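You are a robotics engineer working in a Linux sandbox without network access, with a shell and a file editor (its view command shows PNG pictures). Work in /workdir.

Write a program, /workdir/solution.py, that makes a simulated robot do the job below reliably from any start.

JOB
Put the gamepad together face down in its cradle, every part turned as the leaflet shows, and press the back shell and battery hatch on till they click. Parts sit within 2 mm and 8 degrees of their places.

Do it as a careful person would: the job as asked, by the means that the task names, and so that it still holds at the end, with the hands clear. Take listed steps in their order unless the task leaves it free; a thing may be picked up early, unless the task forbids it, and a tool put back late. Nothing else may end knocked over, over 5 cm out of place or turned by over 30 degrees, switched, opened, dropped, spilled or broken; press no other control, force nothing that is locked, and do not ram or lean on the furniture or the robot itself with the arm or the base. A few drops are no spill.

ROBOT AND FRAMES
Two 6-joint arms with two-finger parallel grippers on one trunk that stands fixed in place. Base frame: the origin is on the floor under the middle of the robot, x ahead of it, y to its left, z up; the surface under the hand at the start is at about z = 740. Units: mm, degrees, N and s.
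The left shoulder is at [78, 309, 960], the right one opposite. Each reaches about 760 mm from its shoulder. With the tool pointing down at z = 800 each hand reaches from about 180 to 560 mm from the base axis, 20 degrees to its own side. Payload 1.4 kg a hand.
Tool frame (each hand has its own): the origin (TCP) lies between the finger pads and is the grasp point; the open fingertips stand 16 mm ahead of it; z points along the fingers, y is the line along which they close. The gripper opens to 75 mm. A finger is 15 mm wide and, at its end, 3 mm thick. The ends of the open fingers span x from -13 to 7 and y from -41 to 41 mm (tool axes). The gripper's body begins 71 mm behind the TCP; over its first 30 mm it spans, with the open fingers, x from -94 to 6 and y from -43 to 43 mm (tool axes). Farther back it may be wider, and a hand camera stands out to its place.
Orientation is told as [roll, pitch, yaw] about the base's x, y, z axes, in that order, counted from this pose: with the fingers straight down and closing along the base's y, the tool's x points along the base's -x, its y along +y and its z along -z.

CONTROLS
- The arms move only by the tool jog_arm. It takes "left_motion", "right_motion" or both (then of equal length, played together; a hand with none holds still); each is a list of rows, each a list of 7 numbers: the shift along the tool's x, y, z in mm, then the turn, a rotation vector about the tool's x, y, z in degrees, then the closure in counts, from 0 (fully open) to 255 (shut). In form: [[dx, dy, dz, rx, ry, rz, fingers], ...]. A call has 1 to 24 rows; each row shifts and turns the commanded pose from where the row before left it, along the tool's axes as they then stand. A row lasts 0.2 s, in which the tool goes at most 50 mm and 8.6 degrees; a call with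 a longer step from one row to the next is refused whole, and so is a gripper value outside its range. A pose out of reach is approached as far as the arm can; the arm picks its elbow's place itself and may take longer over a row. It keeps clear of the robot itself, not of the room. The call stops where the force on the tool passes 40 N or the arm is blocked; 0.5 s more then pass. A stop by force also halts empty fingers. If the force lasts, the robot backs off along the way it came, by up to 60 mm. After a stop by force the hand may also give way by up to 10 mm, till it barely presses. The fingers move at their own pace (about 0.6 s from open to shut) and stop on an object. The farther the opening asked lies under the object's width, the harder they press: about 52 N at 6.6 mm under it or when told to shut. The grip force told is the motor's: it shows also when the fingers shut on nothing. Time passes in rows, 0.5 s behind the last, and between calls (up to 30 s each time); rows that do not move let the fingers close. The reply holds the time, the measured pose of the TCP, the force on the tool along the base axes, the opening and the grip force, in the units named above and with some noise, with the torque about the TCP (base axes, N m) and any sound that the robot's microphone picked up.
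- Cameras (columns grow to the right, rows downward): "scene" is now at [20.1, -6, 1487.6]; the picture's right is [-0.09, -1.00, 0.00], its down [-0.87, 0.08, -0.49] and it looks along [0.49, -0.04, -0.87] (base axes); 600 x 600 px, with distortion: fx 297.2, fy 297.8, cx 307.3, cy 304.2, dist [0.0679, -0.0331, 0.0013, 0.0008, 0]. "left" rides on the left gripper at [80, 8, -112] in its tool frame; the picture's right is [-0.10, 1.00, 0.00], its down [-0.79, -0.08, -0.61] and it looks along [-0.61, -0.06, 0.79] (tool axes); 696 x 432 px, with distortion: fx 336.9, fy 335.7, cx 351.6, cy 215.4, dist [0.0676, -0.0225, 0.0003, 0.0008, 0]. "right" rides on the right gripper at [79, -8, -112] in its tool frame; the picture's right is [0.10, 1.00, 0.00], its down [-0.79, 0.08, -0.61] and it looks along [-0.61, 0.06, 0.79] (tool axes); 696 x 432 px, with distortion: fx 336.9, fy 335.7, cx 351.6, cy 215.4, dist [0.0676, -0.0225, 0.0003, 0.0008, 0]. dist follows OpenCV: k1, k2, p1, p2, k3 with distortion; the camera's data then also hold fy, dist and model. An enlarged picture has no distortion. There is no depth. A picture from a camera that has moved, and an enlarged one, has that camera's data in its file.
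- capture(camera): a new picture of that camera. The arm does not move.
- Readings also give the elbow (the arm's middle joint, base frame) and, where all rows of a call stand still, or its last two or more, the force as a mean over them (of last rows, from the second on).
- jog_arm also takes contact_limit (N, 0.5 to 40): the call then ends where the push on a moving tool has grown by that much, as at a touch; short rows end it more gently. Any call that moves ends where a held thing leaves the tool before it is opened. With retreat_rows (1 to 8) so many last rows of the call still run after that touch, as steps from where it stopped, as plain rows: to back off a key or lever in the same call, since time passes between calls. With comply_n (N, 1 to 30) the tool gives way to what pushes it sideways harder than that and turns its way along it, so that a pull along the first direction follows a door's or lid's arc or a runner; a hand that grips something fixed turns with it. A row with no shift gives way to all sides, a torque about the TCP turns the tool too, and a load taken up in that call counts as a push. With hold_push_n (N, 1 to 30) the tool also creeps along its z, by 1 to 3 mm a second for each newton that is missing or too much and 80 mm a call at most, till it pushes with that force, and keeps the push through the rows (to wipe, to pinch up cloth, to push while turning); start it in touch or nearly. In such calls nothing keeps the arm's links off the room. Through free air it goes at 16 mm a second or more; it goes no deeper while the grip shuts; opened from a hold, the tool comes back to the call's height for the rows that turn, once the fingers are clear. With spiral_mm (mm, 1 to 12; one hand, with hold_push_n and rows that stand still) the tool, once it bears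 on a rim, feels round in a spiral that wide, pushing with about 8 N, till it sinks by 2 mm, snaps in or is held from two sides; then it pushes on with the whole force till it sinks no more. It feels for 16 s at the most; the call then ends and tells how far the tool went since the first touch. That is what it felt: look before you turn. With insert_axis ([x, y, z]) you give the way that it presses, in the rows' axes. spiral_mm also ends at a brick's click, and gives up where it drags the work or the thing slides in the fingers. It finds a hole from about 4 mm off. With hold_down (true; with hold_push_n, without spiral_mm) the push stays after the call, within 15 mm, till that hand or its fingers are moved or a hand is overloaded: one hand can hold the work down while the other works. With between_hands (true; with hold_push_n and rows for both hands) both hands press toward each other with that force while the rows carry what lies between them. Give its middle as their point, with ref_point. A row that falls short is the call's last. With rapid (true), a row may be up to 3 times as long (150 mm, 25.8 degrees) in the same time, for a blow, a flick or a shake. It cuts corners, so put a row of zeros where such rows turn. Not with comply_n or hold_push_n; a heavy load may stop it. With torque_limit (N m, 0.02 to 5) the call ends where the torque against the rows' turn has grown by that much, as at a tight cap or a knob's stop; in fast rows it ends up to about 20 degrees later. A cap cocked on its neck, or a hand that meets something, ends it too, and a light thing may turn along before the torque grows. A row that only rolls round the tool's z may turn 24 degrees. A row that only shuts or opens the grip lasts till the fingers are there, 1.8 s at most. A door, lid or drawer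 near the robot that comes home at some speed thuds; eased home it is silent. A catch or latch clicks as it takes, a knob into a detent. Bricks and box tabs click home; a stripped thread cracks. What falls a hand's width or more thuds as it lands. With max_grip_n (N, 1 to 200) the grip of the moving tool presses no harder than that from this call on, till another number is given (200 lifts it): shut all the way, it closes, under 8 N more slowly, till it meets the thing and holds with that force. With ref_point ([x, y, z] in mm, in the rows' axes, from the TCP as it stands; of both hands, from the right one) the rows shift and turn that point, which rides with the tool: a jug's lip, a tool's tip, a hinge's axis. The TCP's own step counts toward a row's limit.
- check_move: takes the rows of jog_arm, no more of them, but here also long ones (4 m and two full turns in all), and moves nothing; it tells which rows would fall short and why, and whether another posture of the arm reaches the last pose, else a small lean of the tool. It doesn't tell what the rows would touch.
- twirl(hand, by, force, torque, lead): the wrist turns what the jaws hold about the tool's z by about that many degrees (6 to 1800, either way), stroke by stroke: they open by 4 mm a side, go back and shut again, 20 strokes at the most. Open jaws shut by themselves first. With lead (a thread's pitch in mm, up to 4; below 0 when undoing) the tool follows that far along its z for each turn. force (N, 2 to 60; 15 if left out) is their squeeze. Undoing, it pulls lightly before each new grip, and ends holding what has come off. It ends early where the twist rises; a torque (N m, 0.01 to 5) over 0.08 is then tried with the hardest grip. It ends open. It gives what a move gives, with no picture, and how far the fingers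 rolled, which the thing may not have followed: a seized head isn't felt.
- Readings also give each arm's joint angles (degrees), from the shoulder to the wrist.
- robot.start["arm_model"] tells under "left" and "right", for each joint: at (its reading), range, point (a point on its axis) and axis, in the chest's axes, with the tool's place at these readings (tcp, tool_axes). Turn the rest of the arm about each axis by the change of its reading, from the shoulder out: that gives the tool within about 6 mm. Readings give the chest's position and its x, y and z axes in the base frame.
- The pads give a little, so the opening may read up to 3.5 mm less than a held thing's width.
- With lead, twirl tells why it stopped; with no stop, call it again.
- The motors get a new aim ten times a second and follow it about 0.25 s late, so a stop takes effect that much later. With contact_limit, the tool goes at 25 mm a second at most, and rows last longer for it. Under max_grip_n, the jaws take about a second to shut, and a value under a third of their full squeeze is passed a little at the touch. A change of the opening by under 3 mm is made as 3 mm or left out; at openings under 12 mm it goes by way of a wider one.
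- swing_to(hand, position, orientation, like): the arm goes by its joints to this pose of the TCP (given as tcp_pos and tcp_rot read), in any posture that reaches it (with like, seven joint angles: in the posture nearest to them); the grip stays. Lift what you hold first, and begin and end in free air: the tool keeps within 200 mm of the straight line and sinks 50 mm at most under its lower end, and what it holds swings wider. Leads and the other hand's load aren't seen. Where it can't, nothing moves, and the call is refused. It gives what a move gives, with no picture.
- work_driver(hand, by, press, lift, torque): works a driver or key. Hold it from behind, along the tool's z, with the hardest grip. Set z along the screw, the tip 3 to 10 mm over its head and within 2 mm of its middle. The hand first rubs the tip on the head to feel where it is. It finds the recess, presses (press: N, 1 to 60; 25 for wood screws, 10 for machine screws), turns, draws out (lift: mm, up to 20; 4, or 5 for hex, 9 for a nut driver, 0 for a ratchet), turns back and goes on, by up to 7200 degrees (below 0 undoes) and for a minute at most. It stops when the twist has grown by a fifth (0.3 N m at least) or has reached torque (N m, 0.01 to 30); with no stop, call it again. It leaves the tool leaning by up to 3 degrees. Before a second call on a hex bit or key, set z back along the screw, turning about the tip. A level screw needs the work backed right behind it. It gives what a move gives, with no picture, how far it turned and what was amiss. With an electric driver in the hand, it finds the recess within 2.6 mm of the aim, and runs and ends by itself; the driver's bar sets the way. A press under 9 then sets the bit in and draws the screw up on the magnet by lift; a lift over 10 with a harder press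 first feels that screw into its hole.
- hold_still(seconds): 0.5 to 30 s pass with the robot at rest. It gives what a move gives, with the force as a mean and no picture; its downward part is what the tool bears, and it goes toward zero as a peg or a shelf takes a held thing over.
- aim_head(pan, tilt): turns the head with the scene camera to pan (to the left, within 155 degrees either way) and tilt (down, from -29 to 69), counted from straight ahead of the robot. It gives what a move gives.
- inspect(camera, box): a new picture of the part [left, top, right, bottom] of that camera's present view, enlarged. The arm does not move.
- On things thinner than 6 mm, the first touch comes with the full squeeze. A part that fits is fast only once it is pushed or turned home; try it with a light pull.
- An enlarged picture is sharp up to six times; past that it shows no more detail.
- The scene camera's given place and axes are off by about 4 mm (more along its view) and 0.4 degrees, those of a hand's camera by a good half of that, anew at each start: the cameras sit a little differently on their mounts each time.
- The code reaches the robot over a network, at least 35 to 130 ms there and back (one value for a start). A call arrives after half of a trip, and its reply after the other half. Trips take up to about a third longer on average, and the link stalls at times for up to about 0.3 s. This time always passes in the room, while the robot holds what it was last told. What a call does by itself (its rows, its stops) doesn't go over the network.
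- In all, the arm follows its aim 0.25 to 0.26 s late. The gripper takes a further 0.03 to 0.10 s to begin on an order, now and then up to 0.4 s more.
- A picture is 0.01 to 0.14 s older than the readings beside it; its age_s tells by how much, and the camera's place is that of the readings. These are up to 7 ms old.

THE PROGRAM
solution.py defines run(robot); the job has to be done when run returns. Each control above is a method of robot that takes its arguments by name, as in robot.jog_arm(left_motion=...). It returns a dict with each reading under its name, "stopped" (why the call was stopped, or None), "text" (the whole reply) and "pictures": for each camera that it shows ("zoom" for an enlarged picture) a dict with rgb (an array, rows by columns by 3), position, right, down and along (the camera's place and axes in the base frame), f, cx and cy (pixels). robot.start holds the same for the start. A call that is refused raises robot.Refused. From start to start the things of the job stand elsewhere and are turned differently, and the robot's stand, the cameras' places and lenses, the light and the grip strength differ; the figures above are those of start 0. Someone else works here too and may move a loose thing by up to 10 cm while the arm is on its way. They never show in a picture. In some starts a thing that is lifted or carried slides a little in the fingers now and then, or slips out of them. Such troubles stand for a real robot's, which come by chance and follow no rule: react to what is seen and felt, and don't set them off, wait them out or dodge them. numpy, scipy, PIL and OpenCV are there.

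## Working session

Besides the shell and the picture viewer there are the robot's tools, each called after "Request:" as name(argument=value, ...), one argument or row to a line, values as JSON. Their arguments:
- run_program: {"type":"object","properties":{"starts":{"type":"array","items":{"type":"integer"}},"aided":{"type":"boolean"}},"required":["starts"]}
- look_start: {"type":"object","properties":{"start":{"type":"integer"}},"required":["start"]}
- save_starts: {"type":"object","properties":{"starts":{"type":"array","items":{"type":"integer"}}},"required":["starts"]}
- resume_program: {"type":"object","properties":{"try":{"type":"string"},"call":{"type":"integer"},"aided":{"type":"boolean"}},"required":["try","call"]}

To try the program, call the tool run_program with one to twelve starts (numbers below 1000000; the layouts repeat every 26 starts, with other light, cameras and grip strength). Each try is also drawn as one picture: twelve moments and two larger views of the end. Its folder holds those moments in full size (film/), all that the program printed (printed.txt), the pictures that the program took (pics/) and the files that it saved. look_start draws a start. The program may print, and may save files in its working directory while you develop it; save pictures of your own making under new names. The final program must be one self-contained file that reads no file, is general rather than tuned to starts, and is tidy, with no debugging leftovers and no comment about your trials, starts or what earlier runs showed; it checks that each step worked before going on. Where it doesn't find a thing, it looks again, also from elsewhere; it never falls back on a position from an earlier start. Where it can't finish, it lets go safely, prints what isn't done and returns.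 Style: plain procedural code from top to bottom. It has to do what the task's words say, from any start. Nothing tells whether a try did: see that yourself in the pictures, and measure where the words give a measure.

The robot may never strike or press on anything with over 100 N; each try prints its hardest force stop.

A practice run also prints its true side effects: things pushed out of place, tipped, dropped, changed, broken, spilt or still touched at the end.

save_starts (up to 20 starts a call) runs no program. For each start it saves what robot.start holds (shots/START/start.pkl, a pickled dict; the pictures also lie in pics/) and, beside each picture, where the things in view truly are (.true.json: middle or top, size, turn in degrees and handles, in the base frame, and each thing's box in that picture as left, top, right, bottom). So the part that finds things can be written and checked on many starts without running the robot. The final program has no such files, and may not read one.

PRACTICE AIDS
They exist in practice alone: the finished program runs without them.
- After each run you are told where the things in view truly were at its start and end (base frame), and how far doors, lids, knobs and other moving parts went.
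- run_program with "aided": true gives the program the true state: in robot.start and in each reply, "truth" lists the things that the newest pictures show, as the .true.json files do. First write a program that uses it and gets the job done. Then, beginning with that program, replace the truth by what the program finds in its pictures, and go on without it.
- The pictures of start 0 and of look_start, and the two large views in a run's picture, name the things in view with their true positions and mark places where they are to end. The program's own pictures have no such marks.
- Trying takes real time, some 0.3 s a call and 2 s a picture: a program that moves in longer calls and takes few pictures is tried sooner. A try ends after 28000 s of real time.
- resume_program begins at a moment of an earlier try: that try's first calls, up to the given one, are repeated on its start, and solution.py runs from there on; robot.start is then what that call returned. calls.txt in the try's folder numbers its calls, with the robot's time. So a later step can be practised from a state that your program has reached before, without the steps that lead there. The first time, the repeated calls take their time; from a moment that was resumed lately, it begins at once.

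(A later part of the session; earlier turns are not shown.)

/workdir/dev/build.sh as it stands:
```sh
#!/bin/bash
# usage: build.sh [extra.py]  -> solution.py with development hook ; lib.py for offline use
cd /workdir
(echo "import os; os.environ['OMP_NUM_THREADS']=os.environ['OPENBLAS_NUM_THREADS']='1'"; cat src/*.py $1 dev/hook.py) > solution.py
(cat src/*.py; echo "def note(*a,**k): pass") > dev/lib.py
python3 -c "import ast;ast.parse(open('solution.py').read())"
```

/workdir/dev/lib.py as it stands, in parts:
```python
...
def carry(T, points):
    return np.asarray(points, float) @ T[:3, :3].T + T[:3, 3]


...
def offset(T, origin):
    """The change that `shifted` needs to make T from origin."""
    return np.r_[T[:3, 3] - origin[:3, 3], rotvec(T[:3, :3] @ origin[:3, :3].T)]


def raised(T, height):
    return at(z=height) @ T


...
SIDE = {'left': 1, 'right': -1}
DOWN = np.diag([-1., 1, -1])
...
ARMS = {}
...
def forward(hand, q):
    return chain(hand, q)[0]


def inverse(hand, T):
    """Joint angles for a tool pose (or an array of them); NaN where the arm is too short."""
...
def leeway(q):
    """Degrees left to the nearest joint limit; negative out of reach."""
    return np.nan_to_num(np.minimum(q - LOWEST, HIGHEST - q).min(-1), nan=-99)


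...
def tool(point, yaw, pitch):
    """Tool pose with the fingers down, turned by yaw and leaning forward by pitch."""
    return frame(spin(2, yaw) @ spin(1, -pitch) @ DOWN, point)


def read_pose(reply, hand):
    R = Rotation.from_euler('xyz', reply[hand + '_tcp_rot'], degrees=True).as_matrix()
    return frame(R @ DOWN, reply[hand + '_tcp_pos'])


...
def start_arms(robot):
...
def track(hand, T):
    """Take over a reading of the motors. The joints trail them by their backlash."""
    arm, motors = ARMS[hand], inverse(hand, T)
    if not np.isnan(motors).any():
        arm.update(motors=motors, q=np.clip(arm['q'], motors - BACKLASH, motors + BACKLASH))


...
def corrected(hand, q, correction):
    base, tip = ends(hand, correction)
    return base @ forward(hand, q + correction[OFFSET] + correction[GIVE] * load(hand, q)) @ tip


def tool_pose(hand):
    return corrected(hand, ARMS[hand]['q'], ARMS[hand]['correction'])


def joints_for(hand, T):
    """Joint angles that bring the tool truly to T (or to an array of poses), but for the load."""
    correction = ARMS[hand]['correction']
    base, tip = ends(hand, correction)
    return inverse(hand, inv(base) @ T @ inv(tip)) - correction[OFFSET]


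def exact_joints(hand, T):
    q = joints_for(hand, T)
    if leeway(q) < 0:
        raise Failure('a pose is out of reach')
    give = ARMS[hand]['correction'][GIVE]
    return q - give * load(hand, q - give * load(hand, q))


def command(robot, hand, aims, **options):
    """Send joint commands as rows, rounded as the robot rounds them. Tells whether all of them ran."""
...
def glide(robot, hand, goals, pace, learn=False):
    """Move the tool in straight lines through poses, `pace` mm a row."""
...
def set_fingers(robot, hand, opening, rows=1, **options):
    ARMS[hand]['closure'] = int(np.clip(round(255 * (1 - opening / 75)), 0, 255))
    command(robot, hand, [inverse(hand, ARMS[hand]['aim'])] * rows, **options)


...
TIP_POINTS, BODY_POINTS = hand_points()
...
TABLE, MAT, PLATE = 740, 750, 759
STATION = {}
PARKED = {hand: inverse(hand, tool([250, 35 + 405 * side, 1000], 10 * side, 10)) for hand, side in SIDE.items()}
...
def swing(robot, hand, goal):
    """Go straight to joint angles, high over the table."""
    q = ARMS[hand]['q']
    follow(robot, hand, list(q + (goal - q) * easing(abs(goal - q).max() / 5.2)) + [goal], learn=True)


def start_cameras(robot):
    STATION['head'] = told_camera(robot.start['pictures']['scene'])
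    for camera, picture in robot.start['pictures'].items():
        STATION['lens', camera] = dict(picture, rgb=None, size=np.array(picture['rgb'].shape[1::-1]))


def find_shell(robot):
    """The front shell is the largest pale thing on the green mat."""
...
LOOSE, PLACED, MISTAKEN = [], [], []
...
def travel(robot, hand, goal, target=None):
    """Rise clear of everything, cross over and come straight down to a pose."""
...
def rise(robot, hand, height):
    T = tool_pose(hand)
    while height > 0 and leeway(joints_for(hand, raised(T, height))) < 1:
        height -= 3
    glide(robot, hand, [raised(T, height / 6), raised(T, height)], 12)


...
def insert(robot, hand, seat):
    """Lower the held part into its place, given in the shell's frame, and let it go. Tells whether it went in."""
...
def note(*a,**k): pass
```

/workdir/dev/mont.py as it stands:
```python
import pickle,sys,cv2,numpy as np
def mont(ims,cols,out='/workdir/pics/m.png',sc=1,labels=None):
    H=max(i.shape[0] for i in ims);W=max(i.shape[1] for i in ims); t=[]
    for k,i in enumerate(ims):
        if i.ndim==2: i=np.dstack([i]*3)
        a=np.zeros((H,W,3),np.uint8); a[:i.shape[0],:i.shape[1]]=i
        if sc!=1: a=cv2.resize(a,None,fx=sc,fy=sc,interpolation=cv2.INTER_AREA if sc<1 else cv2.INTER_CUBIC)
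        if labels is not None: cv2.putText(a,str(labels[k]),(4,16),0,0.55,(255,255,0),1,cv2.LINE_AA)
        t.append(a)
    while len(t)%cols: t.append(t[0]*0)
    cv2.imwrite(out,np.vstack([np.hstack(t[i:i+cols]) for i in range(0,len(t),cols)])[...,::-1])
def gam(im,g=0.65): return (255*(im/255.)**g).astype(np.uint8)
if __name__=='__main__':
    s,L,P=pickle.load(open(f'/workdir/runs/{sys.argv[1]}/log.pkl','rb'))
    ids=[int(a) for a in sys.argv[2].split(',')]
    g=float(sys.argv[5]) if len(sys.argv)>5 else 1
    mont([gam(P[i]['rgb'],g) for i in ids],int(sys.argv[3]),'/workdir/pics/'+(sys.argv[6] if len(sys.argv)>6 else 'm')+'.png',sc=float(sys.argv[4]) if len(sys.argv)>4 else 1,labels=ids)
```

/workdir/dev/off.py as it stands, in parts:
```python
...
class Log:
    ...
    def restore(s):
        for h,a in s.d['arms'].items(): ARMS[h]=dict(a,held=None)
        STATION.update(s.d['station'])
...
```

```bash
cd /workdir/dev; cat > drift2.py <<'E'
from off import *
r,s=sys.argv[1].split('.'); L=Log(f'{r}_start{s}'); L.restore(); h=sys.argv[2]
for m in L.d['moves']:
    if m['hand']==h and int(sys.argv[3])<=m['call']<=int(sys.argv[4]):
        a=inverse(h,m['aim']); print(m['call'],len(m['aims']),'aim',a.round(1),'motors-aim',(m['motors']-a).round(1),'cart',offset(m['pose'],m['aim']).round(1), 'F',np.round(m['force']))
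E
python3 drift2.py 027.3 left 539 560;python3 drift2.py 027.3 left 780 803; sed -n '780,790p' ../runs/027_start3/calls.txt | cut -c1-300
```

```text
539 20 aim [-45.6  69.   40.5  52.   74.8 -41. ] motors-aim [ 0.1 -0.6 -1.6  1.2  0.5  0.2] cart [ 2.6 -2.7 13.  -0.9 -0.4 -0.2] F [ 1. -1.  2.]
541 5 aim [-44.5  65.9  42.7  49.9  76.2 -40.1] motors-aim [-0.3  2.4 -1.7  1.9 -0.6 -0.4] cart [ -5.4   3.6 -15.4   2.    1.5   0.3] F [ 4. -5. -2.]
543 4 aim [-44.8  68.3  40.6  49.4  75.5 -40.4] motors-aim [-0.1 -0.1  0.8  0.9  0.  -0. ] cart [-5.4  4.5 -4.2  1.1  1.1 -0. ] F [-3.  4.  0.]
544 4 aim [-44.9  67.9  41.5  51.   75.5 -40.5] motors-aim [-0.1  0.4 -0.3 -0.5  0.  -0.1] cart [ 1.  -2.4 -1.7 -0.3 -0.3 -0. ] F [ 3. -2. -1.]
545 4 aim [-45.   68.   41.3  51.2  75.4 -40.5] motors-aim [-0.   0.3 -0.1 -0.6  0.  -0.1] cart [ 1.2 -2.  -1.7 -0.3 -0.3  0. ] F [ 4. -5.  0.]
546 4 aim [-45.   68.   41.4  51.3  75.4 -40.5] motors-aim [-0.   0.3  0.3 -0.7  0.1  0. ] cart [ 0.1 -0.4 -4.2 -0.   0.  -0. ] F [ 5. -5.  0.]
547 4 aim [-45.   68.   41.8  49.4  75.4 -40.5] motors-aim [0.1 0.2 0.1 0.9 0.  0. ] cart [-3.   4.  -3.5  0.9  0.9  0.1] F [ 2. -2. -1.]
549 4 aim [-45.   68.2  41.4  51.3  75.4 -40.5] motors-aim [-0.   0.1 -0.7  0.3  0.  -0.1] cart [ 1.1 -1.4  2.9 -0.3 -0.2  0.1] F [-6.  7.  0.]
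550 4 aim [-45.   68.   40.8  50.3  75.4 -40.6] motors-aim [ 0.1  0.2 -0.3  0.6  0.   0. ] cart [-1.   1.8 -1.3  0.4  0.4  0. ] F [ 2. -2.  1.]
551 4 aim [-44.9  67.9  40.7  51.8  75.4 -40.5] motors-aim [ 0.   0.6  0.5 -0.7  0.1 -0. ] cart [-0.4  0.7 -7.7  0.2  0.3  0. ] F [-1. -1. -0.]
552 4 aim [-44.9  68.2  41.3  50.7  74.6 -41.9] motors-aim [-0.1  0.2  0.1  0.2  0.7  0.5] cart [-3.1 -0.4 -2.7  0.1  0.7 -0.7] F [ 6. -5. -0.]
553 4 aim [-45.   68.1  41.6  50.6  75.2 -42.2] motors-aim [-0.   0.3 -0.   0.2  0.1  0.2] cart [-1.4  0.9 -2.7  0.3  0.4 -0.2] F [-1.  1. -0.]
554 4 aim [-45.   68.   41.7  50.6  75.3 -42. ] motors-aim [-0.   0.4  0.3 -0.3  0.1  0.1] cart [-1.2  0.8 -5.2  0.3  0.3 -0.1] F [ 7. -7. -1.]
555 4 aim [-45.   69.9  43.1  48.8  75.3 -41.9] motors-aim [ 0.1 -1.3 -0.6  0.8  0.  -0. ] cart [ 3.  -2.1 14.7 -0.8 -0.7  0.1] F [-0.  1.  4.]
557 2 aim [-45.   69.9  43.1  48.8  75.3 -41.9] motors-aim [ 0.  -1.4 -0.3  0.3  0.3 -0.1] cart [ 3.  -4.  14.9 -1.2 -0.8  0. ] F [-3.  3.  2.]
558 7 aim [-45.   65.3  37.9  55.2  75.6 -42. ] motors-aim [ 0.   1.8  1.2 -0.6  0.   0. ] cart [ -4.9   4.9 -23.    1.7   1.7  -0. ] F [ 1.  0. -4.]
559 1 aim [-45.   65.3  37.9  55.2  75.6 -42. ] motors-aim [-0.   1.8  0.8 -0.3 -0.  -0. ] cart [ -4.5   4.5 -21.    1.6   1.6   0. ] F [ 2. -3. -3.]
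783 23 aim [-22.4  65.6  39.6  51.1  88.   -0.7] motors-aim [ 0.7 -1.   0.1  0.8  0.6  0.4] cart [ 0.6  5.9  8.1 -0.4  0.1  0.1] F [-8.  4. -0.]
785 15 aim [-17.2  67.9  43.8  46.1 113.3  50.3] motors-aim [-0.2 -0.5 -1.1  0.9 -1.2 -0.4] cart [ 3.   0.6  9.1  0.7 -0.8  0.6] F [ 0. -1.  2.]
786 1 aim [-17.2  67.9  43.8  46.1 113.3  50.3] motors-aim [-0.2 -0.5 -1.1  0.9 -1.2 -0.4] cart [ 3.   0.7  9.   0.7 -0.8  0.6] F [ 1. -1.  2.]
788 1 aim [-17.2  67.9  43.8  46.1 113.3  50.3] motors-aim [-0.1 -0.1 -1.9  0.9 -1.  -0.2] cart [ 5.5  0.3  9.3  0.6 -1.2  0.4] F [ 1. -1.  1.]
789 7 aim [-18.2  69.2  45.5  43.9 113.6  50.7] motors-aim [ 0.6 -1.1 -0.3  0.6 -0.9 -0.4] cart [ 4.9  7.1 10.7  0.5 -0.7  1.3] F [-7.  2.  1.]
790 4 aim [-17.7  67.7  45.3  43.3 113.9  50.3] motors-aim [ 0.3  0.3 -2.3  1.2 -0.9  0. ] cart [ 7.   4.1  8.   0.5 -1.   0.7] F [-8.  2.  1.]
791 4 aim [-17.4  67.7  43.2  46.3 113.1  50.4] motors-aim [ 0.1  0.2 -0.8 -0.2 -0.1 -0.1] cart [ 3.8 -0.1  2.8 -0.2 -0.7  0.2] F [-10.   2.  -0.]
792 9 aim [-18.2  69.9  46.2  41.7 112.   49.6] motors-aim [ 0.6 -0.4 -1.3  1.1  0.3  0.3] cart [ 5.3  3.4 10.  -0.4 -0.7  0.2] F [-13.   5.   2.]
793 4 aim [-17.7  69.1  45.   43.7 113.8  50. ] motors-aim [ 0.2  0.4 -2.   0.8 -0.9  0. ] cart [ 6.7  3.1  5.6  0.6 -1.   0.6] F [-13.   4.   1.]
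794 4 aim [-17.6  69.1  43.2  44.3 114.   50. ] motors-aim [ 0.2  0.5 -3.   1.3 -0.8  0.1] cart [ 8.7  2.4 10.1  0.3 -1.4  0.5] F [-9.  2.  1.]
795 11 aim [-17.4  72.6  40.4  45.5 113.2  50.1] motors-aim [ 0.2 -1.  -2.1  0.7  0.4 -0. ] cart [10.4 -2.  21.3 -1.1 -2.3  0.1] F [ 6. -2.  5.]
796 4 aim [-17.2  71.2  38.4  48.7 113.6  50.1] motors-aim [ 0.1 -0.6 -0.7 -0.3  0.1 -0.1] cart [ 6.  -1.2  9.9 -0.6 -1.4  0.1] F [-12.   3.   2.]
797 4 aim [-17.2  70.3  37.9  49.3 113.8  51.3] motors-aim [ 0.1  0.6 -0.8 -0.  -0.1 -0.7] cart [ 1.9  0.1 -1.2 -0.2  0.   0.6] F [-6.  1.  0.]
798 12 aim [-17.2  74.2  37.2  49.1 113.8  50.7] motors-aim [ 0.1 -0.1 -1.9  0.5  0.  -0. ] cart [ 6.7 -1.3 10.2 -0.5 -1.3  0.1] F [-12.   2.   2.]
799 4 aim [-17.1  73.7  35.6  50.9 113.9  50.7] motors-aim [ 0.   0.5 -2.9  1.1 -0.1 -0.1] cart [ 6.6 -1.4  9.4 -0.3 -1.2  0.1] F [-1.  0.  1.]
800 4 aim [-17.1  73.8  32.9  52.8 113.8  50.7] motors-aim [ 0.1  0.6 -3.1  1.4 -0.1 -0. ] cart [ 6.  -0.7  9.8 -0.3 -1.1  0.1] F [-12.   2.   1.]
801 12 aim [-17.1  77.7  30.   54.  113.8  50.7] motors-aim [ 0.1  0.5 -3.3  1.5 -0.  -0.1] cart [ 6.4 -1.3 11.6 -0.4 -1.2  0.2] F [ 5. -1.  2.]
803 1 aim [-17.1  77.7  30.   54.  113.8  50.7] motors-aim [ 0.1  0.9 -4.1  1.6 -0.1  0.1] cart [ 8.3 -0.8 11.3 -0.4 -1.6  0.1] F [ 4. -0.  4.]
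780 1367.7 s jog_arm
781 1367.8 s inspect
782 1374.1 s jog_arm
783 1379.4 s jog_arm
784 1379.5 s inspect
785 1384.8 s jog_arm
786 1385.6 s jog_arm
787 1385.7 s inspect
788 1390.7 s jog_arm
789 1392.7 s jog_arm
790 1394.1 s jog_arm
```

```bash
cd /workdir/dev; cat > drift3.py <<'E'
from off import *
import re
R=[]
for s in (0,3,4,6,7,9):
    L=Log(f'027_start{s}'); L.restore()
    stops=[(int(l.split()[0][1:]),'left' if 'left hand' in l else 'right') for l in open(L.dir+'/notes.txt') if 'STOPPED' in l]
    press=[int(l.split()[0][1:]) for l in open(L.dir+'/notes.txt') if ' press ' in l[:14]]
    for m in L.d['moves']:
        h=m['hand']
        if any(c<=m['call'] and hh==h for c,hh in stops) or any(c<=m['call'] for c in press): continue
        a=inverse(h,m['aim']); T=corrected(h,m['q'],ARMS[h]['correction'])
        R.append(np.r_[s,m['call'],SIDE[h],a,m['motors']-a,T[2,3],len(m['aims'])])
R=np.array(R); pickle.dump(R,open('/tmp/R.pkl','wb'))
R=R[R[:,15]>785]
for lo,hi in((25,40),(40,45),(45,50),(50,55),(55,60),(60,70),(70,90),(90,140)):
    b=R[(R[:,5]>=lo)&(R[:,5]<hi)]; print(lo,hi,len(b),'J3 res pct',np.percentile(b[:,11],[1,10,50,90,99]).round(1),'J4',np.percentile(b[:,12],[1,10,50,90,99]).round(1))
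b=R[(abs(R[:,11])>1.6)]
for r in b[::max(1,len(b)//30)]: print(r[:3].astype(int),r[3:9].round(),r[9:15].round(1),r[15].round(),r[16])
E
python3 drift3.py
```

```text
25 40 132 J3 res pct [-2.2 -1.1  0.3  1.5  2.3] J4 [-1.6 -1.1 -0.3  1.   1.4]
40 45 141 J3 res pct [-1.8 -0.9  0.2  1.3  2. ] J4 [-1.4 -0.7 -0.1  0.9  1.3]
45 50 135 J3 res pct [-2.1 -1.   0.2  1.2  2.2] J4 [-1.7 -0.9 -0.1  1.2  1.6]
50 55 201 J3 res pct [-1.4 -0.8  0.1  0.9  1.3] J4 [-1.  -0.6  0.1  1.   1.4]
55 60 147 J3 res pct [-1.1 -0.8  0.1  0.8  1.2] J4 [-0.9 -0.6  0.1  0.8  1.2]
60 70 274 J3 res pct [-1.1 -0.8  0.1  1.   1.4] J4 [-0.9 -0.7  0.1  0.8  1.4]
70 90 650 J3 res pct [-1.3 -0.8 -0.   0.9  1.4] J4 [-1.  -0.7  0.2  0.9  1.3]
90 140 546 J3 res pct [-1.1 -0.9 -0.3  0.7  1.1] J4 [-1.  -0.7  0.2  0.9  1.2]
[  3 405   1] [-44.  68.  38.  77.  91.  -1.] [-0.4 -2.   2.1 -1.3 -0.6  0.4] 818.0 32.0
[  3 476   1] [-41.  64.  48.  53. 102.  48.] [-0.4  0.3 -1.8  1.6 -0.7  0.6] 791.0 5.0
[  3 541   1] [-45.  66.  43.  50.  76. -40.] [-0.3  2.4 -1.7  1.9 -0.6 -0.4] 786.0 5.0
[  3 643  -1] [26. 60. 49. 71. 86.  1.] [ 0.3 -1.7  1.6 -1.1  0.6  0.6] 840.0 12.0
[  3 741   1] [-29.  71.  29.  56.  88.  -1.] [ 0.8  0.2 -2.4  0.7  0.4  0.4] 827.0 24.0
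[  3 788   1] [-17.  68.  44.  46. 113.  50.] [-0.1 -0.1 -1.9  0.9 -1.  -0.2] 793.0 1.0
[  3 790   1] [-18.  68.  45.  43. 114.  50.] [ 0.3  0.3 -2.3  1.2 -0.9  0. ] 789.0 4.0
[  3 794   1] [-18.  69.  43.  44. 114.  50.] [ 0.2  0.5 -3.   1.3 -0.8  0.1] 788.0 4.0
[  3 800   1] [-17.  74.  33.  53. 114.  51.] [ 0.1  0.6 -3.1  1.4 -0.1 -0. ] 790.0 4.0
[ 4 64 -1] [31. 59. 54. 43. 94. 16.] [-0.4  2.3 -1.7  1.5 -0.5 -0.4] 805.0 8.0
[ 4 79 -1] [29. 49. 80. 30. 82. -9.] [ 0.4 -0.8 -1.6  1.4  0.8  0.4] 797.0 13.0
[  4 150  -1] [57. 61. 50. 50. 87.  2.] [ 0.4  1.5  1.8 -1.2 -0.   0. ] 793.0 7.0
[  4 273   1] [-40.  65.  40.  58. 109.  50.] [ 0.   1.5  1.7 -1.1  0.  -0. ] 803.0 1.0
[  4 825   1] [-51.  76.  27.  56.  61. -46.] [-0.  -1.2  2.7 -2.1  0.1  0. ] 795.0 7.0
[  4 826   1] [-51.  76.  27.  56.  61. -46.] [-0.  -1.   2.3 -1.3  0.1  0. ] 795.0 1.0
[  7 317   1] [-12.  70.  42.  25.  68. -23.] [ 0.   1.7  1.7 -1.5  0.   0. ] 787.0 7.0
[  7 492   1] [-21.  65.  41.  56. 111.  52.] [ 0.   1.4  2.1 -1.5 -0.1  0. ] 800.0 7.0
[  7 636   1] [-14.  74.  28.  58.  87.  -6.] [ 0.3 -1.8  1.8 -1.2  0.4  0.8] 803.0 8.0
[  7 637   1] [-14.  74.  28.  58.  87.  -6.] [ 0.3 -1.8  1.8 -1.2  0.4  0.8] 803.0 1.0
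[  7 639   1] [-14.  74.  28.  58.  87.  -6.] [ 0.3 -1.9  2.  -1.4  0.3  0.5] 803.0 1.0
[ 9 28 -1] [47. 60. 40. 65. 90.  1.] [-0.4 -1.8  2.  -0.7 -0.7 -0.3] 870.0 25.0
[ 9 29 -1] [47. 60. 40. 65. 90.  1.] [-0.4 -1.7  1.7 -0.5 -0.7 -0.4] 870.0 3.0
[ 9 31 -1] [47. 60. 40. 65. 90.  1.] [-0.4 -1.8  1.9 -0.8 -0.7 -0.3] 870.0 1.0
[ 9 43 -1] [ 52.  73.  21.  72. 107.  54.] [-0.5 -1.   4.4 -2.  -0.9 -0.6] 822.0 18.0
[  9 293   1] [-7. 65. 36. 82. 91.  0.] [-0.1  0.1 -1.8  0.9 -0.  -0.1] 850.0 1.0
[  9 798  -1] [22. 69. 40. 33. 91.  4.] [-0.4 -1.8  1.7  0.4 -0.5 -0.3] 815.0 23.0
[  9 837  -1] [21. 73. 28. 48. 90.  3.] [ 0.4 -0.7  1.7 -0.8  0.6  0.6] 816.0 9.0
[  9 842  -1] [22. 70. 42. 29. 92.  6.] [ 0.5 -1.8  2.1 -1.2  0.7  0.6] 800.0 7.0
[  9 843  -1] [22. 70. 42. 29. 92.  6.] [ 0.4 -1.7  1.9 -1.   0.6  0.5] 800.0 1.0
[  9 860  -1] [21. 74. 26. 49. 90.  3.] [ 0.4 -1.2  2.  -0.9  0.6  0.5] 820.0 7.0
[  9 880  -1] [22. 73. 27. 48. 90.  3.] [ 0.3 -2.   2.3 -1.4  0.4  0.6] 828.0 8.0
[  9 897  -1] [23. 61. 48. 24. 95.  8.] [-0.   1.4  2.4 -1.9 -0.   0. ] 833.0 7.0
[  9 898  -1] [23. 61. 48. 24. 95.  8.] [-0.   1.4  2.4 -1.9 -0.   0. ] 833.0 1.0
[   9 1063    1] [  -9.   74.   30.   67.  111. -105.] [-0.5  2.5 -1.7  1.1 -0.9 -0.4] 802.0 1.0
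[   9 1114   -1] [ 42.  65.  48.  40.  63. -40.] [-0.3 -0.1 -2.2  2.   0.8  0.5] 810.0 23.0
```

```bash
cd /workdir/dev; cat > r2.py <<'E'
def swing_aim(robot, hand, q):
    T = forward(hand, q)
    rot = Rotation.from_matrix(T[:3, :3] @ DOWN).as_euler('xyz', degrees=True)
    t0 = ARMS[hand]['reply']['t']
    try: reply = robot.swing_to(hand=hand, position=T[:3, 3].tolist(), orientation=rot.tolist())
    except robot.Refused as why: note('REFUSED', why); return
    ARMS[hand].update(aim=T, reply=reply); track(hand, read_pose(reply, hand))
    return reply['t'] - t0
def run(robot):
    start_arms(robot); start_cameras(robot)
    for hand in SIDE: swing(robot, hand, PARKED[hand])
    find_shell(robot)
    hand = 'left'; rng = np.random.default_rng(1)
    q0 = np.array([-17.2, 60, 40, 52, 113.3, 50.3])
    swing(robot, hand, q0)
    for mode in ('swing', 'jog', 'swing', 'jog'):
        res = []
        for k in range(14):
            q = q0 + rng.normal(0, 1, 6) * [0.5, 1.5, 0, 1, 0.7, 0.7]
            if mode == 'swing': dt = swing_aim(robot, hand, q)
            else:
                a = inverse(hand, ARMS[hand]['aim']); command(robot, hand, [a + (q - a) * s for s in (0.5, 0.85, 1, 1)]); dt = 0
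            res.append(ARMS[hand]['motors'] - q)
            if k == 0: note(mode, dt, ARMS[hand]['reply']['text'])
        note(mode, 'J3', np.array(res)[:, 2], 'sd', np.std(res, 0))
    # near the mat
    p = carry(STATION['cradle'], [-95, 60, 0])
    for z in (800, 785, 775, 770, 766, 762, 758):
        T = tool([p[0], p[1], z], -30, 0)
        dt = swing_aim(robot, hand, exact_joints(hand, T))
        note('z', z, dt, tool_pose(hand)[:3, 3], ARMS[hand]['reply'][hand + '_force'])
    dt = swing_aim(robot, hand, exact_joints(hand, tool([p[0], p[1], 800], -30, 0)))
    note('up', dt, tool_pose(hand)[:3, 3])
E
./build.sh dev/r2.py
```

```text
(no output)
```

Request:
run_program(
  starts=[3],
)

```text
start 3: the program ran to its end; ended at 83 s after 70 calls; force stops 0; side effects: none; picture: runs/028_start3/film.png
truly, at the start (base frame, mm): pad button middle [361.0, 226.0, 757.0], turned 25.0 degrees; pad button middle [361.0, -4.0, 757.0], turned 169.0 degrees; pad button middle [604.0, 254.0, 757.0], turned -22.0 degrees; home button middle [492.0, 248.0, 757.0], turned -164.0 degrees; pad button middle [457.0, 247.0, 757.0], turned -177.0 degrees; menu button middle [417.0, 246.0, 757.0], turned 93.0 degrees; large contact pad middle [550.0, 195.0, 759.0], turned -82.0 degrees; shoulder button middle [603.0, 95.0, 756.0], turned 111.0 degrees; rumble motor middle [428.0, -333.0, 758.0], turned 30.0 degrees; menu button middle [445.0, 210.0, 759.0], turned -90.0 degrees; large contact pad middle [550.0, 125.0, 759.0], turned -102.0 degrees; shoulder button middle [585.0, 34.0, 756.0], turned -125.0 degrees; rumble motor middle [378.0, -237.0, 758.0], turned 4.0 degrees; direction pad middle [539.0, 266.0, 757.0], turned 4.0 degrees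; small contact pad middle [615.0, 165.0, 759.0], turned -98.0 degrees; gamepad circuit board middle [600.0, -65.0, 760.0], turned -86.0 degrees
truly, at the end (base frame, mm): pad button middle [361.0, 226.0, 757.0], turned 25.0 degrees; pad button middle [361.0, -4.0, 757.0], turned 169.0 degrees; pad button middle [457.0, 247.0, 757.0], turned -177.0 degrees; menu button middle [417.0, 246.0, 757.0], turned 93.0 degrees; shoulder button middle [603.0, 95.0, 756.0], turned 111.0 degrees; rumble motor middle [428.0, -333.0, 758.0], turned 30.0 degrees; menu button middle [445.0, 210.0, 759.0], turned -90.0 degrees; large contact pad middle [550.0, 125.0, 759.0], turned -102.0 degrees; shoulder button middle [585.0, 34.0, 756.0], turned -125.0 degrees; rumble motor middle [378.0, -237.0, 758.0], turned 4.0 degrees; small contact pad middle [615.0, 165.0, 759.0], turned -98.0 degrees; gamepad circuit board middle [600.0, -65.0, 760.0], turned -86.0 degrees; penlight cell middle [506.0, -169.0, 757.0], turned 64.0 degrees; penlight cell middle [626.0, -179.0, 757.0], turned 99.0 degrees; gamepad back shell middle [603.0, -331.0, 760.0], turned 146.0 degrees; battery hatch middle [450.0, -275.0, 758.0], turned -10.0 degrees
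real 49 cpu 2
```

```bash
cd /workdir/dev; cut -c1-420 ../runs/028_start3/notes.txt | grep -vE "^(left_|right_|chest|head|t:)"
```

```text
c7 swing 0.80 t: 13.0
c20 swing J3 [-1.21 -0.85 -0.59 0.27 0.39 0.17 0.5 0.39 0.53 0.1 0.24 -0.22 -0.43 -0.53] sd [0.22 1.09 0.53 0.6 0.55 0.35]
c21 jog 0 t: 25.4
left joints allow a turn about the tool's z of: [60.0, -30.0]
c34 jog J3 [1.01 1.37 0.9 -0.13 -1.9 -0.33 -1.33 0.57 -0.46 0.02 1.02 0.41 1.4 0.96] sd [0.25 0.93 0.96 0.72 0.59 0.44]
c35 swing 0.90 t: 45.0
c48 swing J3 [0.66 1.22 1.05 0.45 -0.03 0.41 0.18 -0.06 0.26 -0.06 0.07 0.47 0.43 0.25] sd [0.27 0.99 0.38 1.02 0.49 0.49]
c49 jog 0 t: 57.4
left joints allow a turn about the tool's z of: [60.0, -20.0]
c62 jog J3 [0.24 -0.12 0.05 -0.28 0.39 1.01 0.48 -0.17 -0.13 -0.46 0.16 -0.26 -1.95 -1.54] sd [0.26 0.98 0.74 0.7 0.56 0.31]
c63 z 800 1.20 [366.58 33.74 791.42] [6.0, -5.6, -1.1]
c64 z 785 0.80 [373.2 35.38 786.94] [2.7, -3.7, -0.1]
c65 z 775 0.90 [375.86 33.26 783.37] [0.3, -0.8, 1.2]
c66 z 770 0.80 [378.2 31.53 781.79] [0.2, 0.2, 2.5]
c67 z 766 0.90 [377.91 31.83 777.7] [0.1, 0.4, 2.4]
c68 z 762 0.80 [378.3 31.58 773.4] [-1.3, 0.7, 2.4]
c69 z 758 0.80 [378.29 31.65 769.01] [0.0, 0.1, 1.7]
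c70 up 0.90 [370.34 38.49 783.51]
```

```bash
cd /workdir/dev; cat > r2.py <<'E'
def swing_aim(robot, hand, q, like=True):
    T = forward(hand, q)
    rot = Rotation.from_matrix(T[:3, :3] @ DOWN).as_euler('xyz', degrees=True)
    t0 = ARMS[hand]['reply']['t']
    kw = dict(like=np.insert(q, 2, 0).tolist()) if like else {}
    try: reply = robot.swing_to(hand=hand, position=T[:3, 3].tolist(), orientation=rot.tolist(), **kw)
    except robot.Refused as why: note('REFUSED', why); return
    ARMS[hand].update(aim=T, reply=reply); track(hand, read_pose(reply, hand))
    return reply['t'] - t0
def run(robot):
    start_arms(robot); start_cameras(robot)
    for hand in SIDE: swing(robot, hand, PARKED[hand])
    hand = 'left'; rng = np.random.default_rng(1)
    q0 = np.array([-17.2, 58, 40, 52, 113.3, 50.3])
    swing(robot, hand, q0)
    for mode in ('like', 'plain', 'like'):
        res = []
        for k in range(16):
            q = q0 + rng.normal(0, 1, 6) * [0.5, 1.5, 0, 1, 0.7, 0.7]
            dt = swing_aim(robot, hand, q, mode == 'like')
            res.append(ARMS[hand]['motors'] - q)
            if k == 0: note(mode, dt, ARMS[hand]['reply']['text'].replace('\n', ' | '))
        note(mode, 'J3', np.array(res)[:, 2], 'sd', np.std(res, 0))
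    for like in (True, False):
      for j, step in ((1, 0.3), (3, 0.2), (2, 0.3), (4, 0.2)):
        swing_aim(robot, hand, q0 - 3 * np.eye(6)[j], like); out = []
        for k in range(14):
            q = q0 + k * step * np.eye(6)[j]; swing_aim(robot, hand, q, like); out.append(ARMS[hand]['motors'] - q)
        note('ramp', like, j, np.array(out)[:, j], 'others', np.ptp(out, axis=0))
E
./build.sh dev/r2.py
```

```text
(no output)
```

Request:
run_program(
  starts=[3],
)

```text
start 3: the program ran to its end; ended at 151 s after 171 calls; force stops 0; side effects: none; picture: runs/029_start3/film.png
truly, at the start (base frame, mm): pad button middle [361.0, 226.0, 757.0], turned 25.0 degrees; pad button middle [361.0, -4.0, 757.0], turned 169.0 degrees; pad button middle [604.0, 254.0, 757.0], turned -22.0 degrees; home button middle [492.0, 248.0, 757.0], turned -164.0 degrees; pad button middle [457.0, 247.0, 757.0], turned -177.0 degrees; menu button middle [417.0, 246.0, 757.0], turned 93.0 degrees; large contact pad middle [550.0, 195.0, 759.0], turned -82.0 degrees; shoulder button middle [603.0, 95.0, 756.0], turned 111.0 degrees; rumble motor middle [428.0, -333.0, 758.0], turned 30.0 degrees; menu button middle [445.0, 210.0, 759.0], turned -90.0 degrees; large contact pad middle [550.0, 125.0, 759.0], turned -102.0 degrees; shoulder button middle [585.0, 34.0, 756.0], turned -125.0 degrees; rumble motor middle [378.0, -237.0, 758.0], turned 4.0 degrees; direction pad middle [539.0, 266.0, 757.0], turned 4.0 degrees; small contact pad middle [615.0, 165.0, 759.0], turned -98.0 degrees; gamepad circuit board middle [600.0, -65.0, 760.0], turned -86.0 degrees
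truly, at the end (base frame, mm): pad button middle [361.0, 226.0, 757.0], turned 25.0 degrees; pad button middle [361.0, -4.0, 757.0], turned 169.0 degrees; pad button middle [604.0, 254.0, 757.0], turned -22.0 degrees; home button middle [492.0, 248.0, 757.0], turned -164.0 degrees; pad button middle [457.0, 247.0, 757.0], turned -177.0 degrees; menu button middle [417.0, 246.0, 757.0], turned 93.0 degrees; large contact pad middle [550.0, 195.0, 759.0], turned -82.0 degrees; shoulder button middle [603.0, 95.0, 756.0], turned 111.0 degrees; rumble motor middle [428.0, -333.0, 758.0], turned 30.0 degrees; menu button middle [445.0, 210.0, 759.0], turned -90.0 degrees; large contact pad middle [550.0, 125.0, 759.0], turned -102.0 degrees; shoulder button middle [585.0, 34.0, 756.0], turned -125.0 degrees; rumble motor middle [378.0, -237.0, 758.0], turned 4.0 degrees; direction pad middle [539.0, 266.0, 757.0], turned 4.0 degrees; small contact pad middle [615.0, 165.0, 759.0], turned -98.0 degrees; gamepad circuit board middle [600.0, -65.0, 760.0], turned -86.0 degrees
real 133 cpu 2
```

```bash
cd /workdir/dev; cut -c1-900 ../runs/029_start3/notes.txt
```

```text
c4 like 0.90 t: 11.8 | left_tcp_pos: [618.8, 92.6, 905.1] | left_tcp_rot: [13.0, -36.0, -78.4] | left_force: [0.7, -0.1, 2.0] | left_moment: [0.1, 0.07, 0.07] | left_grip_width: 75.1 | left_grip_force: 0.0 | left_joint angles: [17.1, 58.3, 0.0, 39.5, 51.3, 66.8, -50.6] | left_elbow: [294.0, 228.0, 1099.0] | right_tcp_pos: [249.6, -371.6, 1001.2] | right_tcp_rot: [0.2, -10.2, -9.8] | right_force: [2.9, 0.3, 3.2] | right_moment: [-0.01, 0.07, -0.02] | right_grip_width: 75.1 | right_grip_force: 0.0 | right_joint angles: [-20.1, -14.7, 0.0, 111.6, 73.1, 88.0, -10.1] | right_elbow: [15.9, -284.2, 1214.8] | chest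 position: [0.2, -0.1, 960.1] | chest axes: [[1.0, 0.0, 0.0], [0.0, 1.0, 0.0], [0.0, 0.0, 1.0]] | head pan, tilt: [-7.1, 55.6]
c19 like J3 [-0.82 0.64 -0.45 0.32 0.04 0.36 0.22 0.89 -0.5 -0.19 -0.05 -0.42 0.64 0.15 0.11 0.65] sd [0.23 1.09 0.47 0.58 0.54 0.37]
c20 plain 0.90 t: 25.3 | left_tcp_pos: [612.4, 93.4, 899.3] | left_tcp_rot: [11.2, -35.3, -77.3] | left_force: [-2.0, -0.2, -0.9] | left_moment: [-0.08, 0.01, 0.04] | left_grip_width: 75.1 | left_grip_force: 0.0 | left_joint angles: [17.2, 58.0, 0.0, 40.7, 51.9, 66.7, -50.3] | left_elbow: [293.1, 228.1, 1099.9] | right_tcp_pos: [248.8, -371.4, 1002.0] | right_tcp_rot: [0.1, -10.6, -9.8] | right_force: [2.6, -0.2, 3.4] | right_moment: [0.01, 0.05, -0.03] | right_grip_width: 75.1 | right_grip_force: 0.1 | right_joint angles: [-20.1, -15.2, 0.0, 111.8, 73.0, 88.1, -10.1] | right_elbow: [14.0, -283.0, 1214.9] | chest position: [0.2, -0.1, 960.1] | chest axes: [[1.0, 0.0, 0.0], [0.0, 1.0, 0.0], [0.0, 0.0, 1.0]] | head pan, tilt: [-7.1, 55.6]
c35 plain J3 [0.4 0.42 -0.35 -0.23 0.14 0.65 0.47 0.78 -0.07 0.07 -0.45 -0.05 -0.16 -0.27 -0.8 -0.49] sd [0.27 0.81 0.43 0.65 0.51 0.56]
c36 like 0.90 t: 38.8 | left_tcp_pos: [615.5, 91.3, 918.2] | left_tcp_rot: [13.4, -36.5, -78.8] | left_force: [2.3, -0.8, -2.2] | left_moment: [0.06, 0.04, 0.0] | left_grip_width: 75.1 | left_grip_force: 0.0 | left_joint angles: [17.2, 56.7, 0.0, 39.6, 52.1, 66.4, -50.4] | left_elbow: [289.9, 229.0, 1105.0] | right_tcp_pos: [248.4, -371.3, 1001.4] | right_tcp_rot: [0.1, -10.5, -9.9] | right_force: [3.3, 0.2, 1.3] | right_moment: [0.0, 0.07, -0.02] | right_grip_width: 75.1 | right_grip_force: 0.1 | right_joint angles: [-20.2, -15.2, 0.0, 111.9, 73.0, 88.0, -10.1] | right_elbow: [14.0, -283.0, 1214.9] | chest position: [0.2, -0.1, 960.1] | chest axes: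 [[1.0, 0.0, 0.0], [0.0, 1.0, 0.0], [0.0, 0.0, 1.0]] | head pan, tilt: [-7.1, 55.6]
c51 like J3 [-0.44 0.2 0.22 0.26 -0.16 0.23 -0.14 0.34 0.02 0.07 0.27 0.58 -0.03 0.36 0 0.89] sd [0.23 1.22 0.3 0.93 0.6 0.39]
c66 ramp True 1 [-0.66 -0.72 -1.11 -1.26 -1.25 -1.57 -1.77 -1.88 -1.29 -1.53 -1.81 -1.23 -1.13 -1.35] others [0.16 1.21 1.15 0.89 0.2 0.14]
c81 ramp True 3 [-1.27 -0.89 -1.01 -1.2 -1.22 -1.02 -1.02 -1.14 -1.01 -0.78 -0.67 -0.69 -0.25 -0.33] others [0.09 0.6 1.39 1.02 0.15 0.1]
c96 ramp True 2 [0.05 1.01 0.9 0.45 0.26 -0.42 -0.21 -0 -0.25 -0.83 0.14 -0.31 0.63 0.61] others [0.15 0.45 1.84 1.03 0.19 0.23]
c111 ramp True 4 [-1.08 -0.85 -0.94 -0.93 -0.86 -1.06 -1.04 -0.99 -0.98 -1 -0.9 -0.83 -0.94 -1.03] others [0.09 0.45 0.59 0.4 0.25 0.13]
c126 ramp False 1 [-1.65 -1.9 -1.42 -1.42 -1.1 -0.85 -0.84 -1.19 -1.37 -1.56 -1.4 -1.41 -1.47 -1.45] others [0.13 1.06 1.32 1.08 0.22 0.13]
c141 ramp False 3 [-0.98 -1.05 -0.32 -0.37 -0.41 -0.24 -0.68 -0.73 -0.33 -0.08 -0.04 -0.06 -0.35 -0.54] others [0.1 1.16 1.28 1.01 0.13 0.11]
c156 ramp False 2 [-1.06 -0.32 0.47 0.32 0.35 0.64 -0.06 -0.01 0.54 0.17 0.33 0.36 -0.09 -0.23] others [0.08 0.45 1.7 1.17 0.14 0.14]
c171 ramp False 4 [-1.2 -1.06 -0.88 -0.94 -1.06 -0.92 -0.99 -0.98 -1.05 -0.97 -0.9 -0.82 -1.03 -1.02] others [0.09 0.28 0.56 0.35 0.38 0.12]
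```

```bash
cd /workdir/dev; sed -i 's/like=np.insert(q, 2, 0).tolist()/like=[-q[0], q[1], 0, q[2], q[3], 180 - q[4], -q[5]]/; s/for mode in (.like., .plain., .like.)/for mode in ("like",)/; s/for like in (True, False)/for like in (True,)/' r2.py; sed -i "s/if k == 0: note(mode.*/pass/" r2.py; ./build.sh dev/r2.py
```

```text
(no output)
```

Request:
run_program(
  starts=[3],
)

```text
start 3: the program ran to its end; ended at 74 s after 79 calls; force stops 0; side effects: none; picture: runs/030_start3/film.png
truly, at the start (base frame, mm): pad button middle [361.0, 226.0, 757.0], turned 25.0 degrees; pad button middle [361.0, -4.0, 757.0], turned 169.0 degrees; pad button middle [604.0, 254.0, 757.0], turned -22.0 degrees; home button middle [492.0, 248.0, 757.0], turned -164.0 degrees; pad button middle [457.0, 247.0, 757.0], turned -177.0 degrees; menu button middle [417.0, 246.0, 757.0], turned 93.0 degrees; large contact pad middle [550.0, 195.0, 759.0], turned -82.0 degrees; shoulder button middle [603.0, 95.0, 756.0], turned 111.0 degrees; rumble motor middle [428.0, -333.0, 758.0], turned 30.0 degrees; menu button middle [445.0, 210.0, 759.0], turned -90.0 degrees; large contact pad middle [550.0, 125.0, 759.0], turned -102.0 degrees; shoulder button middle [585.0, 34.0, 756.0], turned -125.0 degrees; rumble motor middle [378.0, -237.0, 758.0], turned 4.0 degrees; direction pad middle [539.0, 266.0, 757.0], turned 4.0 degrees; small contact pad middle [615.0, 165.0, 759.0], turned -98.0 degrees; gamepad circuit board middle [600.0, -65.0, 760.0], turned -86.0 degrees
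truly, at the end (base frame, mm): pad button middle [361.0, 226.0, 757.0], turned 25.0 degrees; pad button middle [361.0, -4.0, 757.0], turned 169.0 degrees; pad button middle [604.0, 254.0, 757.0], turned -22.0 degrees; home button middle [492.0, 248.0, 757.0], turned -164.0 degrees; pad button middle [457.0, 247.0, 757.0], turned -177.0 degrees; menu button middle [417.0, 246.0, 757.0], turned 93.0 degrees; large contact pad middle [550.0, 195.0, 759.0], turned -82.0 degrees; shoulder button middle [603.0, 95.0, 756.0], turned 111.0 degrees; rumble motor middle [428.0, -333.0, 758.0], turned 30.0 degrees; menu button middle [445.0, 210.0, 759.0], turned -90.0 degrees; large contact pad middle [550.0, 125.0, 759.0], turned -102.0 degrees; shoulder button middle [585.0, 34.0, 756.0], turned -125.0 degrees; rumble motor middle [378.0, -237.0, 758.0], turned 4.0 degrees; direction pad middle [539.0, 266.0, 757.0], turned 4.0 degrees; small contact pad middle [615.0, 165.0, 759.0], turned -98.0 degrees; gamepad circuit board middle [600.0, -65.0, 760.0], turned -86.0 degrees
real 67 cpu 2
```

```bash
cd /workdir/dev; cut -c1-300 ../runs/030_start3/notes.txt
```

```text
c19 like J3 [-0.49 0.02 0.3 -0.6 -0.53 0.55 0.43 0.34 0.62 0.31 -0.04 0.83 0.07 0.07 0.34 0.28] sd [0.19 0.98 0.4 0.73 0.55 0.39]
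c34 ramp True 1 [-1.07 -1.53 -1.16 -1.63 -1.46 -1.38 -1.31 -0.96 -1.08 -1.52 -1.14 -1.51 -1.57 -1.06] others [0.12 0.66 2.11 1.01 0.13 0.37]
c49 ramp True 3 [-0.44 -0.03 -0.4 -0.5 -0.62 -0.8 -1 -0.76 -0.79 -1.05 -0.38 -0.54 -0.71 -0.64] others [0.14 1.12 1.58 1.02 0.12 0.16]
c64 ramp True 2 [0.36 0.58 0.32 -0.3 0.43 0.25 0.51 0.1 -0.21 -0.08 0.09 0.71 -0.28 0.29] others [0.18 0.3 1.01 0.78 0.16 0.17]
c79 ramp True 4 [-1.13 -1.09 -1.17 -1.22 -0.93 -1.01 -1.07 -0.92 -1.05 -1.04 -1.11 -1.17 -0.94 -1.16] others [0.09 0.26 0.85 0.38 0.3 0.12]
```

```bash
cd /workdir/dev; cat resume.sh; cat > r2.py <<'E'
def run(robot):
    restore()
    hand = 'left'; LOOSE[:] = []
    set_fingers(robot, hand, 25)
    for yaw, y, leans in ((-90, 150, (0, 30, 35, 40, 44, 48, 52, 56)), (-90, 260, (0, -25, -30, -35, -38, -41, -44, -48))):
        for pitch in leans:
            T = tool([305, y, 760], yaw, pitch)
            def low(T, pts): 
                w = carry(T, pts[:, :3] + pts[:, 3:] * [0, ARMS[hand]['opening'] / 2, 0]); k = w[:, 2].argmin(); return w[k, 2] - TABLE, pts[k, :3]
            h = min(low(T, TIP_POINTS)[0], low(T, BODY_POINTS)[0])
            T = raised(T, -h)
            if leeway(joints_for(hand, T)) < 3: note('skip', pitch); continue
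            travel(robot, hand, raised(T, 25))
            glide(robot, hand, [raised(T, 12), raised(T, -8)], 2.5)
            P = tool_pose(hand)
            note('lean', np.degrees(np.arcsin(P[2, :2])), 'tip', *low(P, TIP_POINTS), 'body', *low(P, BODY_POINTS), q=ARMS[hand]['q'], F=np.array(ARMS[hand]['reply'][hand + '_force']))
            rise(robot, hand, 40)
E
./resume.sh dev/r2.py 027_start3 0
```

```text
#!/bin/bash
# usage: resume.sh extra.py run_dir checkpoint -> solution.py that goes on from that checkpoint
cd /workdir; dev/build.sh $1
python3 - $2 $3 <<'E'
import sys,pickle,base64,glob
f=glob.glob(f'runs/{sys.argv[1]}*/ck_{sys.argv[2]}.pkl')[0]; b=open(f,'rb').read()
open('solution.py','a').write(f"RESUME = {base64.b64encode(b)!r}\n"); print(f,'call',pickle.loads(b)['call'])
E
runs/027_start3/ck_0.pkl call 61
```

Request:
resume_program(
  try="runs/027_start3",
  call=61,
)

```text
start 3: the program ran to its end; ended at 248 s after 50 calls; force stops 0; side effects: none; picture: runs/031_start3/film.png
truly, at the start (base frame, mm): pad button middle [361.0, 226.0, 757.0], turned 25.0 degrees; pad button middle [361.0, -4.0, 757.0], turned 169.0 degrees; pad button middle [604.0, 254.0, 757.0], turned -22.0 degrees; home button middle [492.0, 248.0, 757.0], turned -164.0 degrees; pad button middle [457.0, 247.0, 757.0], turned -177.0 degrees; menu button middle [417.0, 246.0, 757.0], turned 93.0 degrees; large contact pad middle [550.0, 195.0, 759.0], turned -82.0 degrees; shoulder button middle [603.0, 95.0, 756.0], turned 111.0 degrees; rumble motor middle [428.0, -333.0, 758.0], turned 30.0 degrees; menu button middle [445.0, 210.0, 759.0], turned -90.0 degrees; large contact pad middle [550.0, 125.0, 759.0], turned -102.0 degrees;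 shoulder button middle [585.0, 34.0, 756.0], turned -125.0 degrees; rumble motor middle [378.0, -237.0, 758.0], turned 4.0 degrees; direction pad middle [539.0, 266.0, 757.0], turned 4.0 degrees; small contact pad middle [615.0, 165.0, 759.0], turned -98.0 degrees; gamepad circuit board middle [600.0, -65.0, 760.0], turned -86.0 degrees
truly, at the end (base frame, mm): pad button middle [361.0, 226.0, 757.0], turned 25.0 degrees; pad button middle [361.0, -4.0, 757.0], turned 169.0 degrees; pad button middle [457.0, 247.0, 757.0], turned -177.0 degrees; menu button middle [417.0, 246.0, 757.0], turned 93.0 degrees; large contact pad middle [550.0, 195.0, 759.0], turned -82.0 degrees; shoulder button middle [603.0, 95.0, 756.0], turned 111.0 degrees; rumble motor middle [428.0, -333.0, 758.0], turned 30.0 degrees; menu button middle [445.0, 210.0, 759.0], turned -90.0 degrees; large contact pad middle [550.0, 125.0, 759.0], turned -102.0 degrees; shoulder button middle [585.0, 34.0, 756.0], turned -125.0 degrees; rumble motor middle [378.0, -237.0, 758.0], turned 4.0 degrees; small contact pad middle [615.0, 165.0, 759.0], turned -98.0 degrees; gamepad circuit board middle [600.0, -65.0, 760.0], turned -86.0 degrees; penlight cell middle [506.0, -169.0, 757.0], turned 64.0 degrees; penlight cell middle [626.0, -179.0, 757.0], turned 99.0 degrees; gamepad back shell middle [603.0, -331.0, 760.0], turned 146.0 degrees
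real 180 cpu 3
```

```bash
cd /workdir/dev; cut -c1-300 ../runs/031*/notes.txt
```

```text
c65 lean [0.29 0.04] tip -0.88 [-4.1 -2.17 16] body 26.90 [-28.35 -4 -11.9] q=[-42.02 28.8 124.99 23.16 89.19 49.65] F=[-1.1 1.4 8.7]
c68 lean [-29.99 -0.21] tip -1.13 [7 2.17 16] body 23.02 [7 7.71 -11.9] q=[-27.14 18.98 142.66 0.42 115.83 60.52] F=[0.3 4.7 11.1]
c71 lean [-34.91 -0.32] tip -1.46 [7 2.17 16] body 21.39 [7 7.71 -11.9] q=[-24.27 19.2 144.71 -2.97 120.92 62.44] F=[-2.7 3.5 14.1]
c74 lean [-40.26 -0.54] tip -1.71 [7 2.17 16] body 19.53 [7 7.71 -11.9] q=[-21.09 20.26 146.26 -6.42 126.57 64.28] F=[-3.2 5.1 16.4]
c77 lean [-45.57 -0.75] tip -1.56 [7 2.17 16] body 17.89 [7 7.71 -11.9] q=[-18.16 21.6 147.96 -9.77 132.3 66.23] F=[-2.4 3.1 12.5]
c80 lean [-49.06 -0.48] tip -2.03 [7 2.17 16] body 14.57 [89.19 20 -104.17] q=[-16.43 23.15 148.63 -11.94 136.11 68.11] F=[-1.7 5.4 15.5]
c83 lean [-53.56 -0.31] tip -2.18 [7 2.17 16] body 2.56 [103.83 20 -123.19] q=[-13.61 25.27 149.72 -15.41 140.87 69.47] F=[-0.9 4.5 11.6]
c86 lean [-55.73 -0.44] tip -1.53 [7 2.17 16] body -3.23 [103.83 20 -123.19] q=[-12.26 26.44 149.77 -17.1 143.09 69.33] F=[0.2 2.8 12.9]
c89 lean [0.62 0.01] tip -1.13 [-4.1 -2.17 16] body 26.51 [-28.35 -4 -11.9] q=[-23.21 20.52 139.88 16.86 88.58 68.72] F=[-1.4 0.4 11.8]
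c92 lean [26.04 0.19] tip -0.15 [-4.1 -2.17 16] body 14.26 [-28.35 -4 -11.9] q=[-35.72 35.02 127.79 29.81 68.05 53.5] F=[-1.1 -0.9 8.7]
c95 lean [31.16 0.01] tip 0.45 [-4.1 -2.17 16] body 11.78 [-28.35 -4 -11.9] q=[-37.42 39.08 124.03 33.95 64.79 50.25] F=[-2.6 1.1 8.1]
c98 lean [36.23 -0.09] tip 0.81 [-4.1 2.17 16] body 8.98 [-28.35 4 -11.9] q=[-38.94 43.09 120.64 37.73 61.53 47.52] F=[-3.7 0.6 8.5]
c101 lean [38.31 -0.04] tip 0.69 [-4.1 2.17 16] body 7.54 [-28.35 4 -11.9] q=[-39.42 45.06 118.74 39.94 60.62 45.37] F=[-3.4 -0.5 10.6]
c104 lean [42.17 -0.15] tip 7.94 [-4.1 2.17 16] body 6.87 [-95 45 -65] q=[-40.5 46.83 116.49 44.05 58.36 43.21] F=[-4.5 2.2 13.5]
c107 lean [44.94 -0.17] tip 13.01 [-4.1 2.17 16] body 6.04 [-95 45 -65] q=[-41.11 48.58 114.05 47.81 57.17 40.84] F=[-2.9 2.8 14.9]
c110 lean [48.99 -0.66] tip 21.10 [-6.96 3.06 12.79] body 5.36 [-95 45 -65] q=[-41.78 50.59 111.67 52.48 55.21 38.57] F=[-4.2 0.6 13.6]
```

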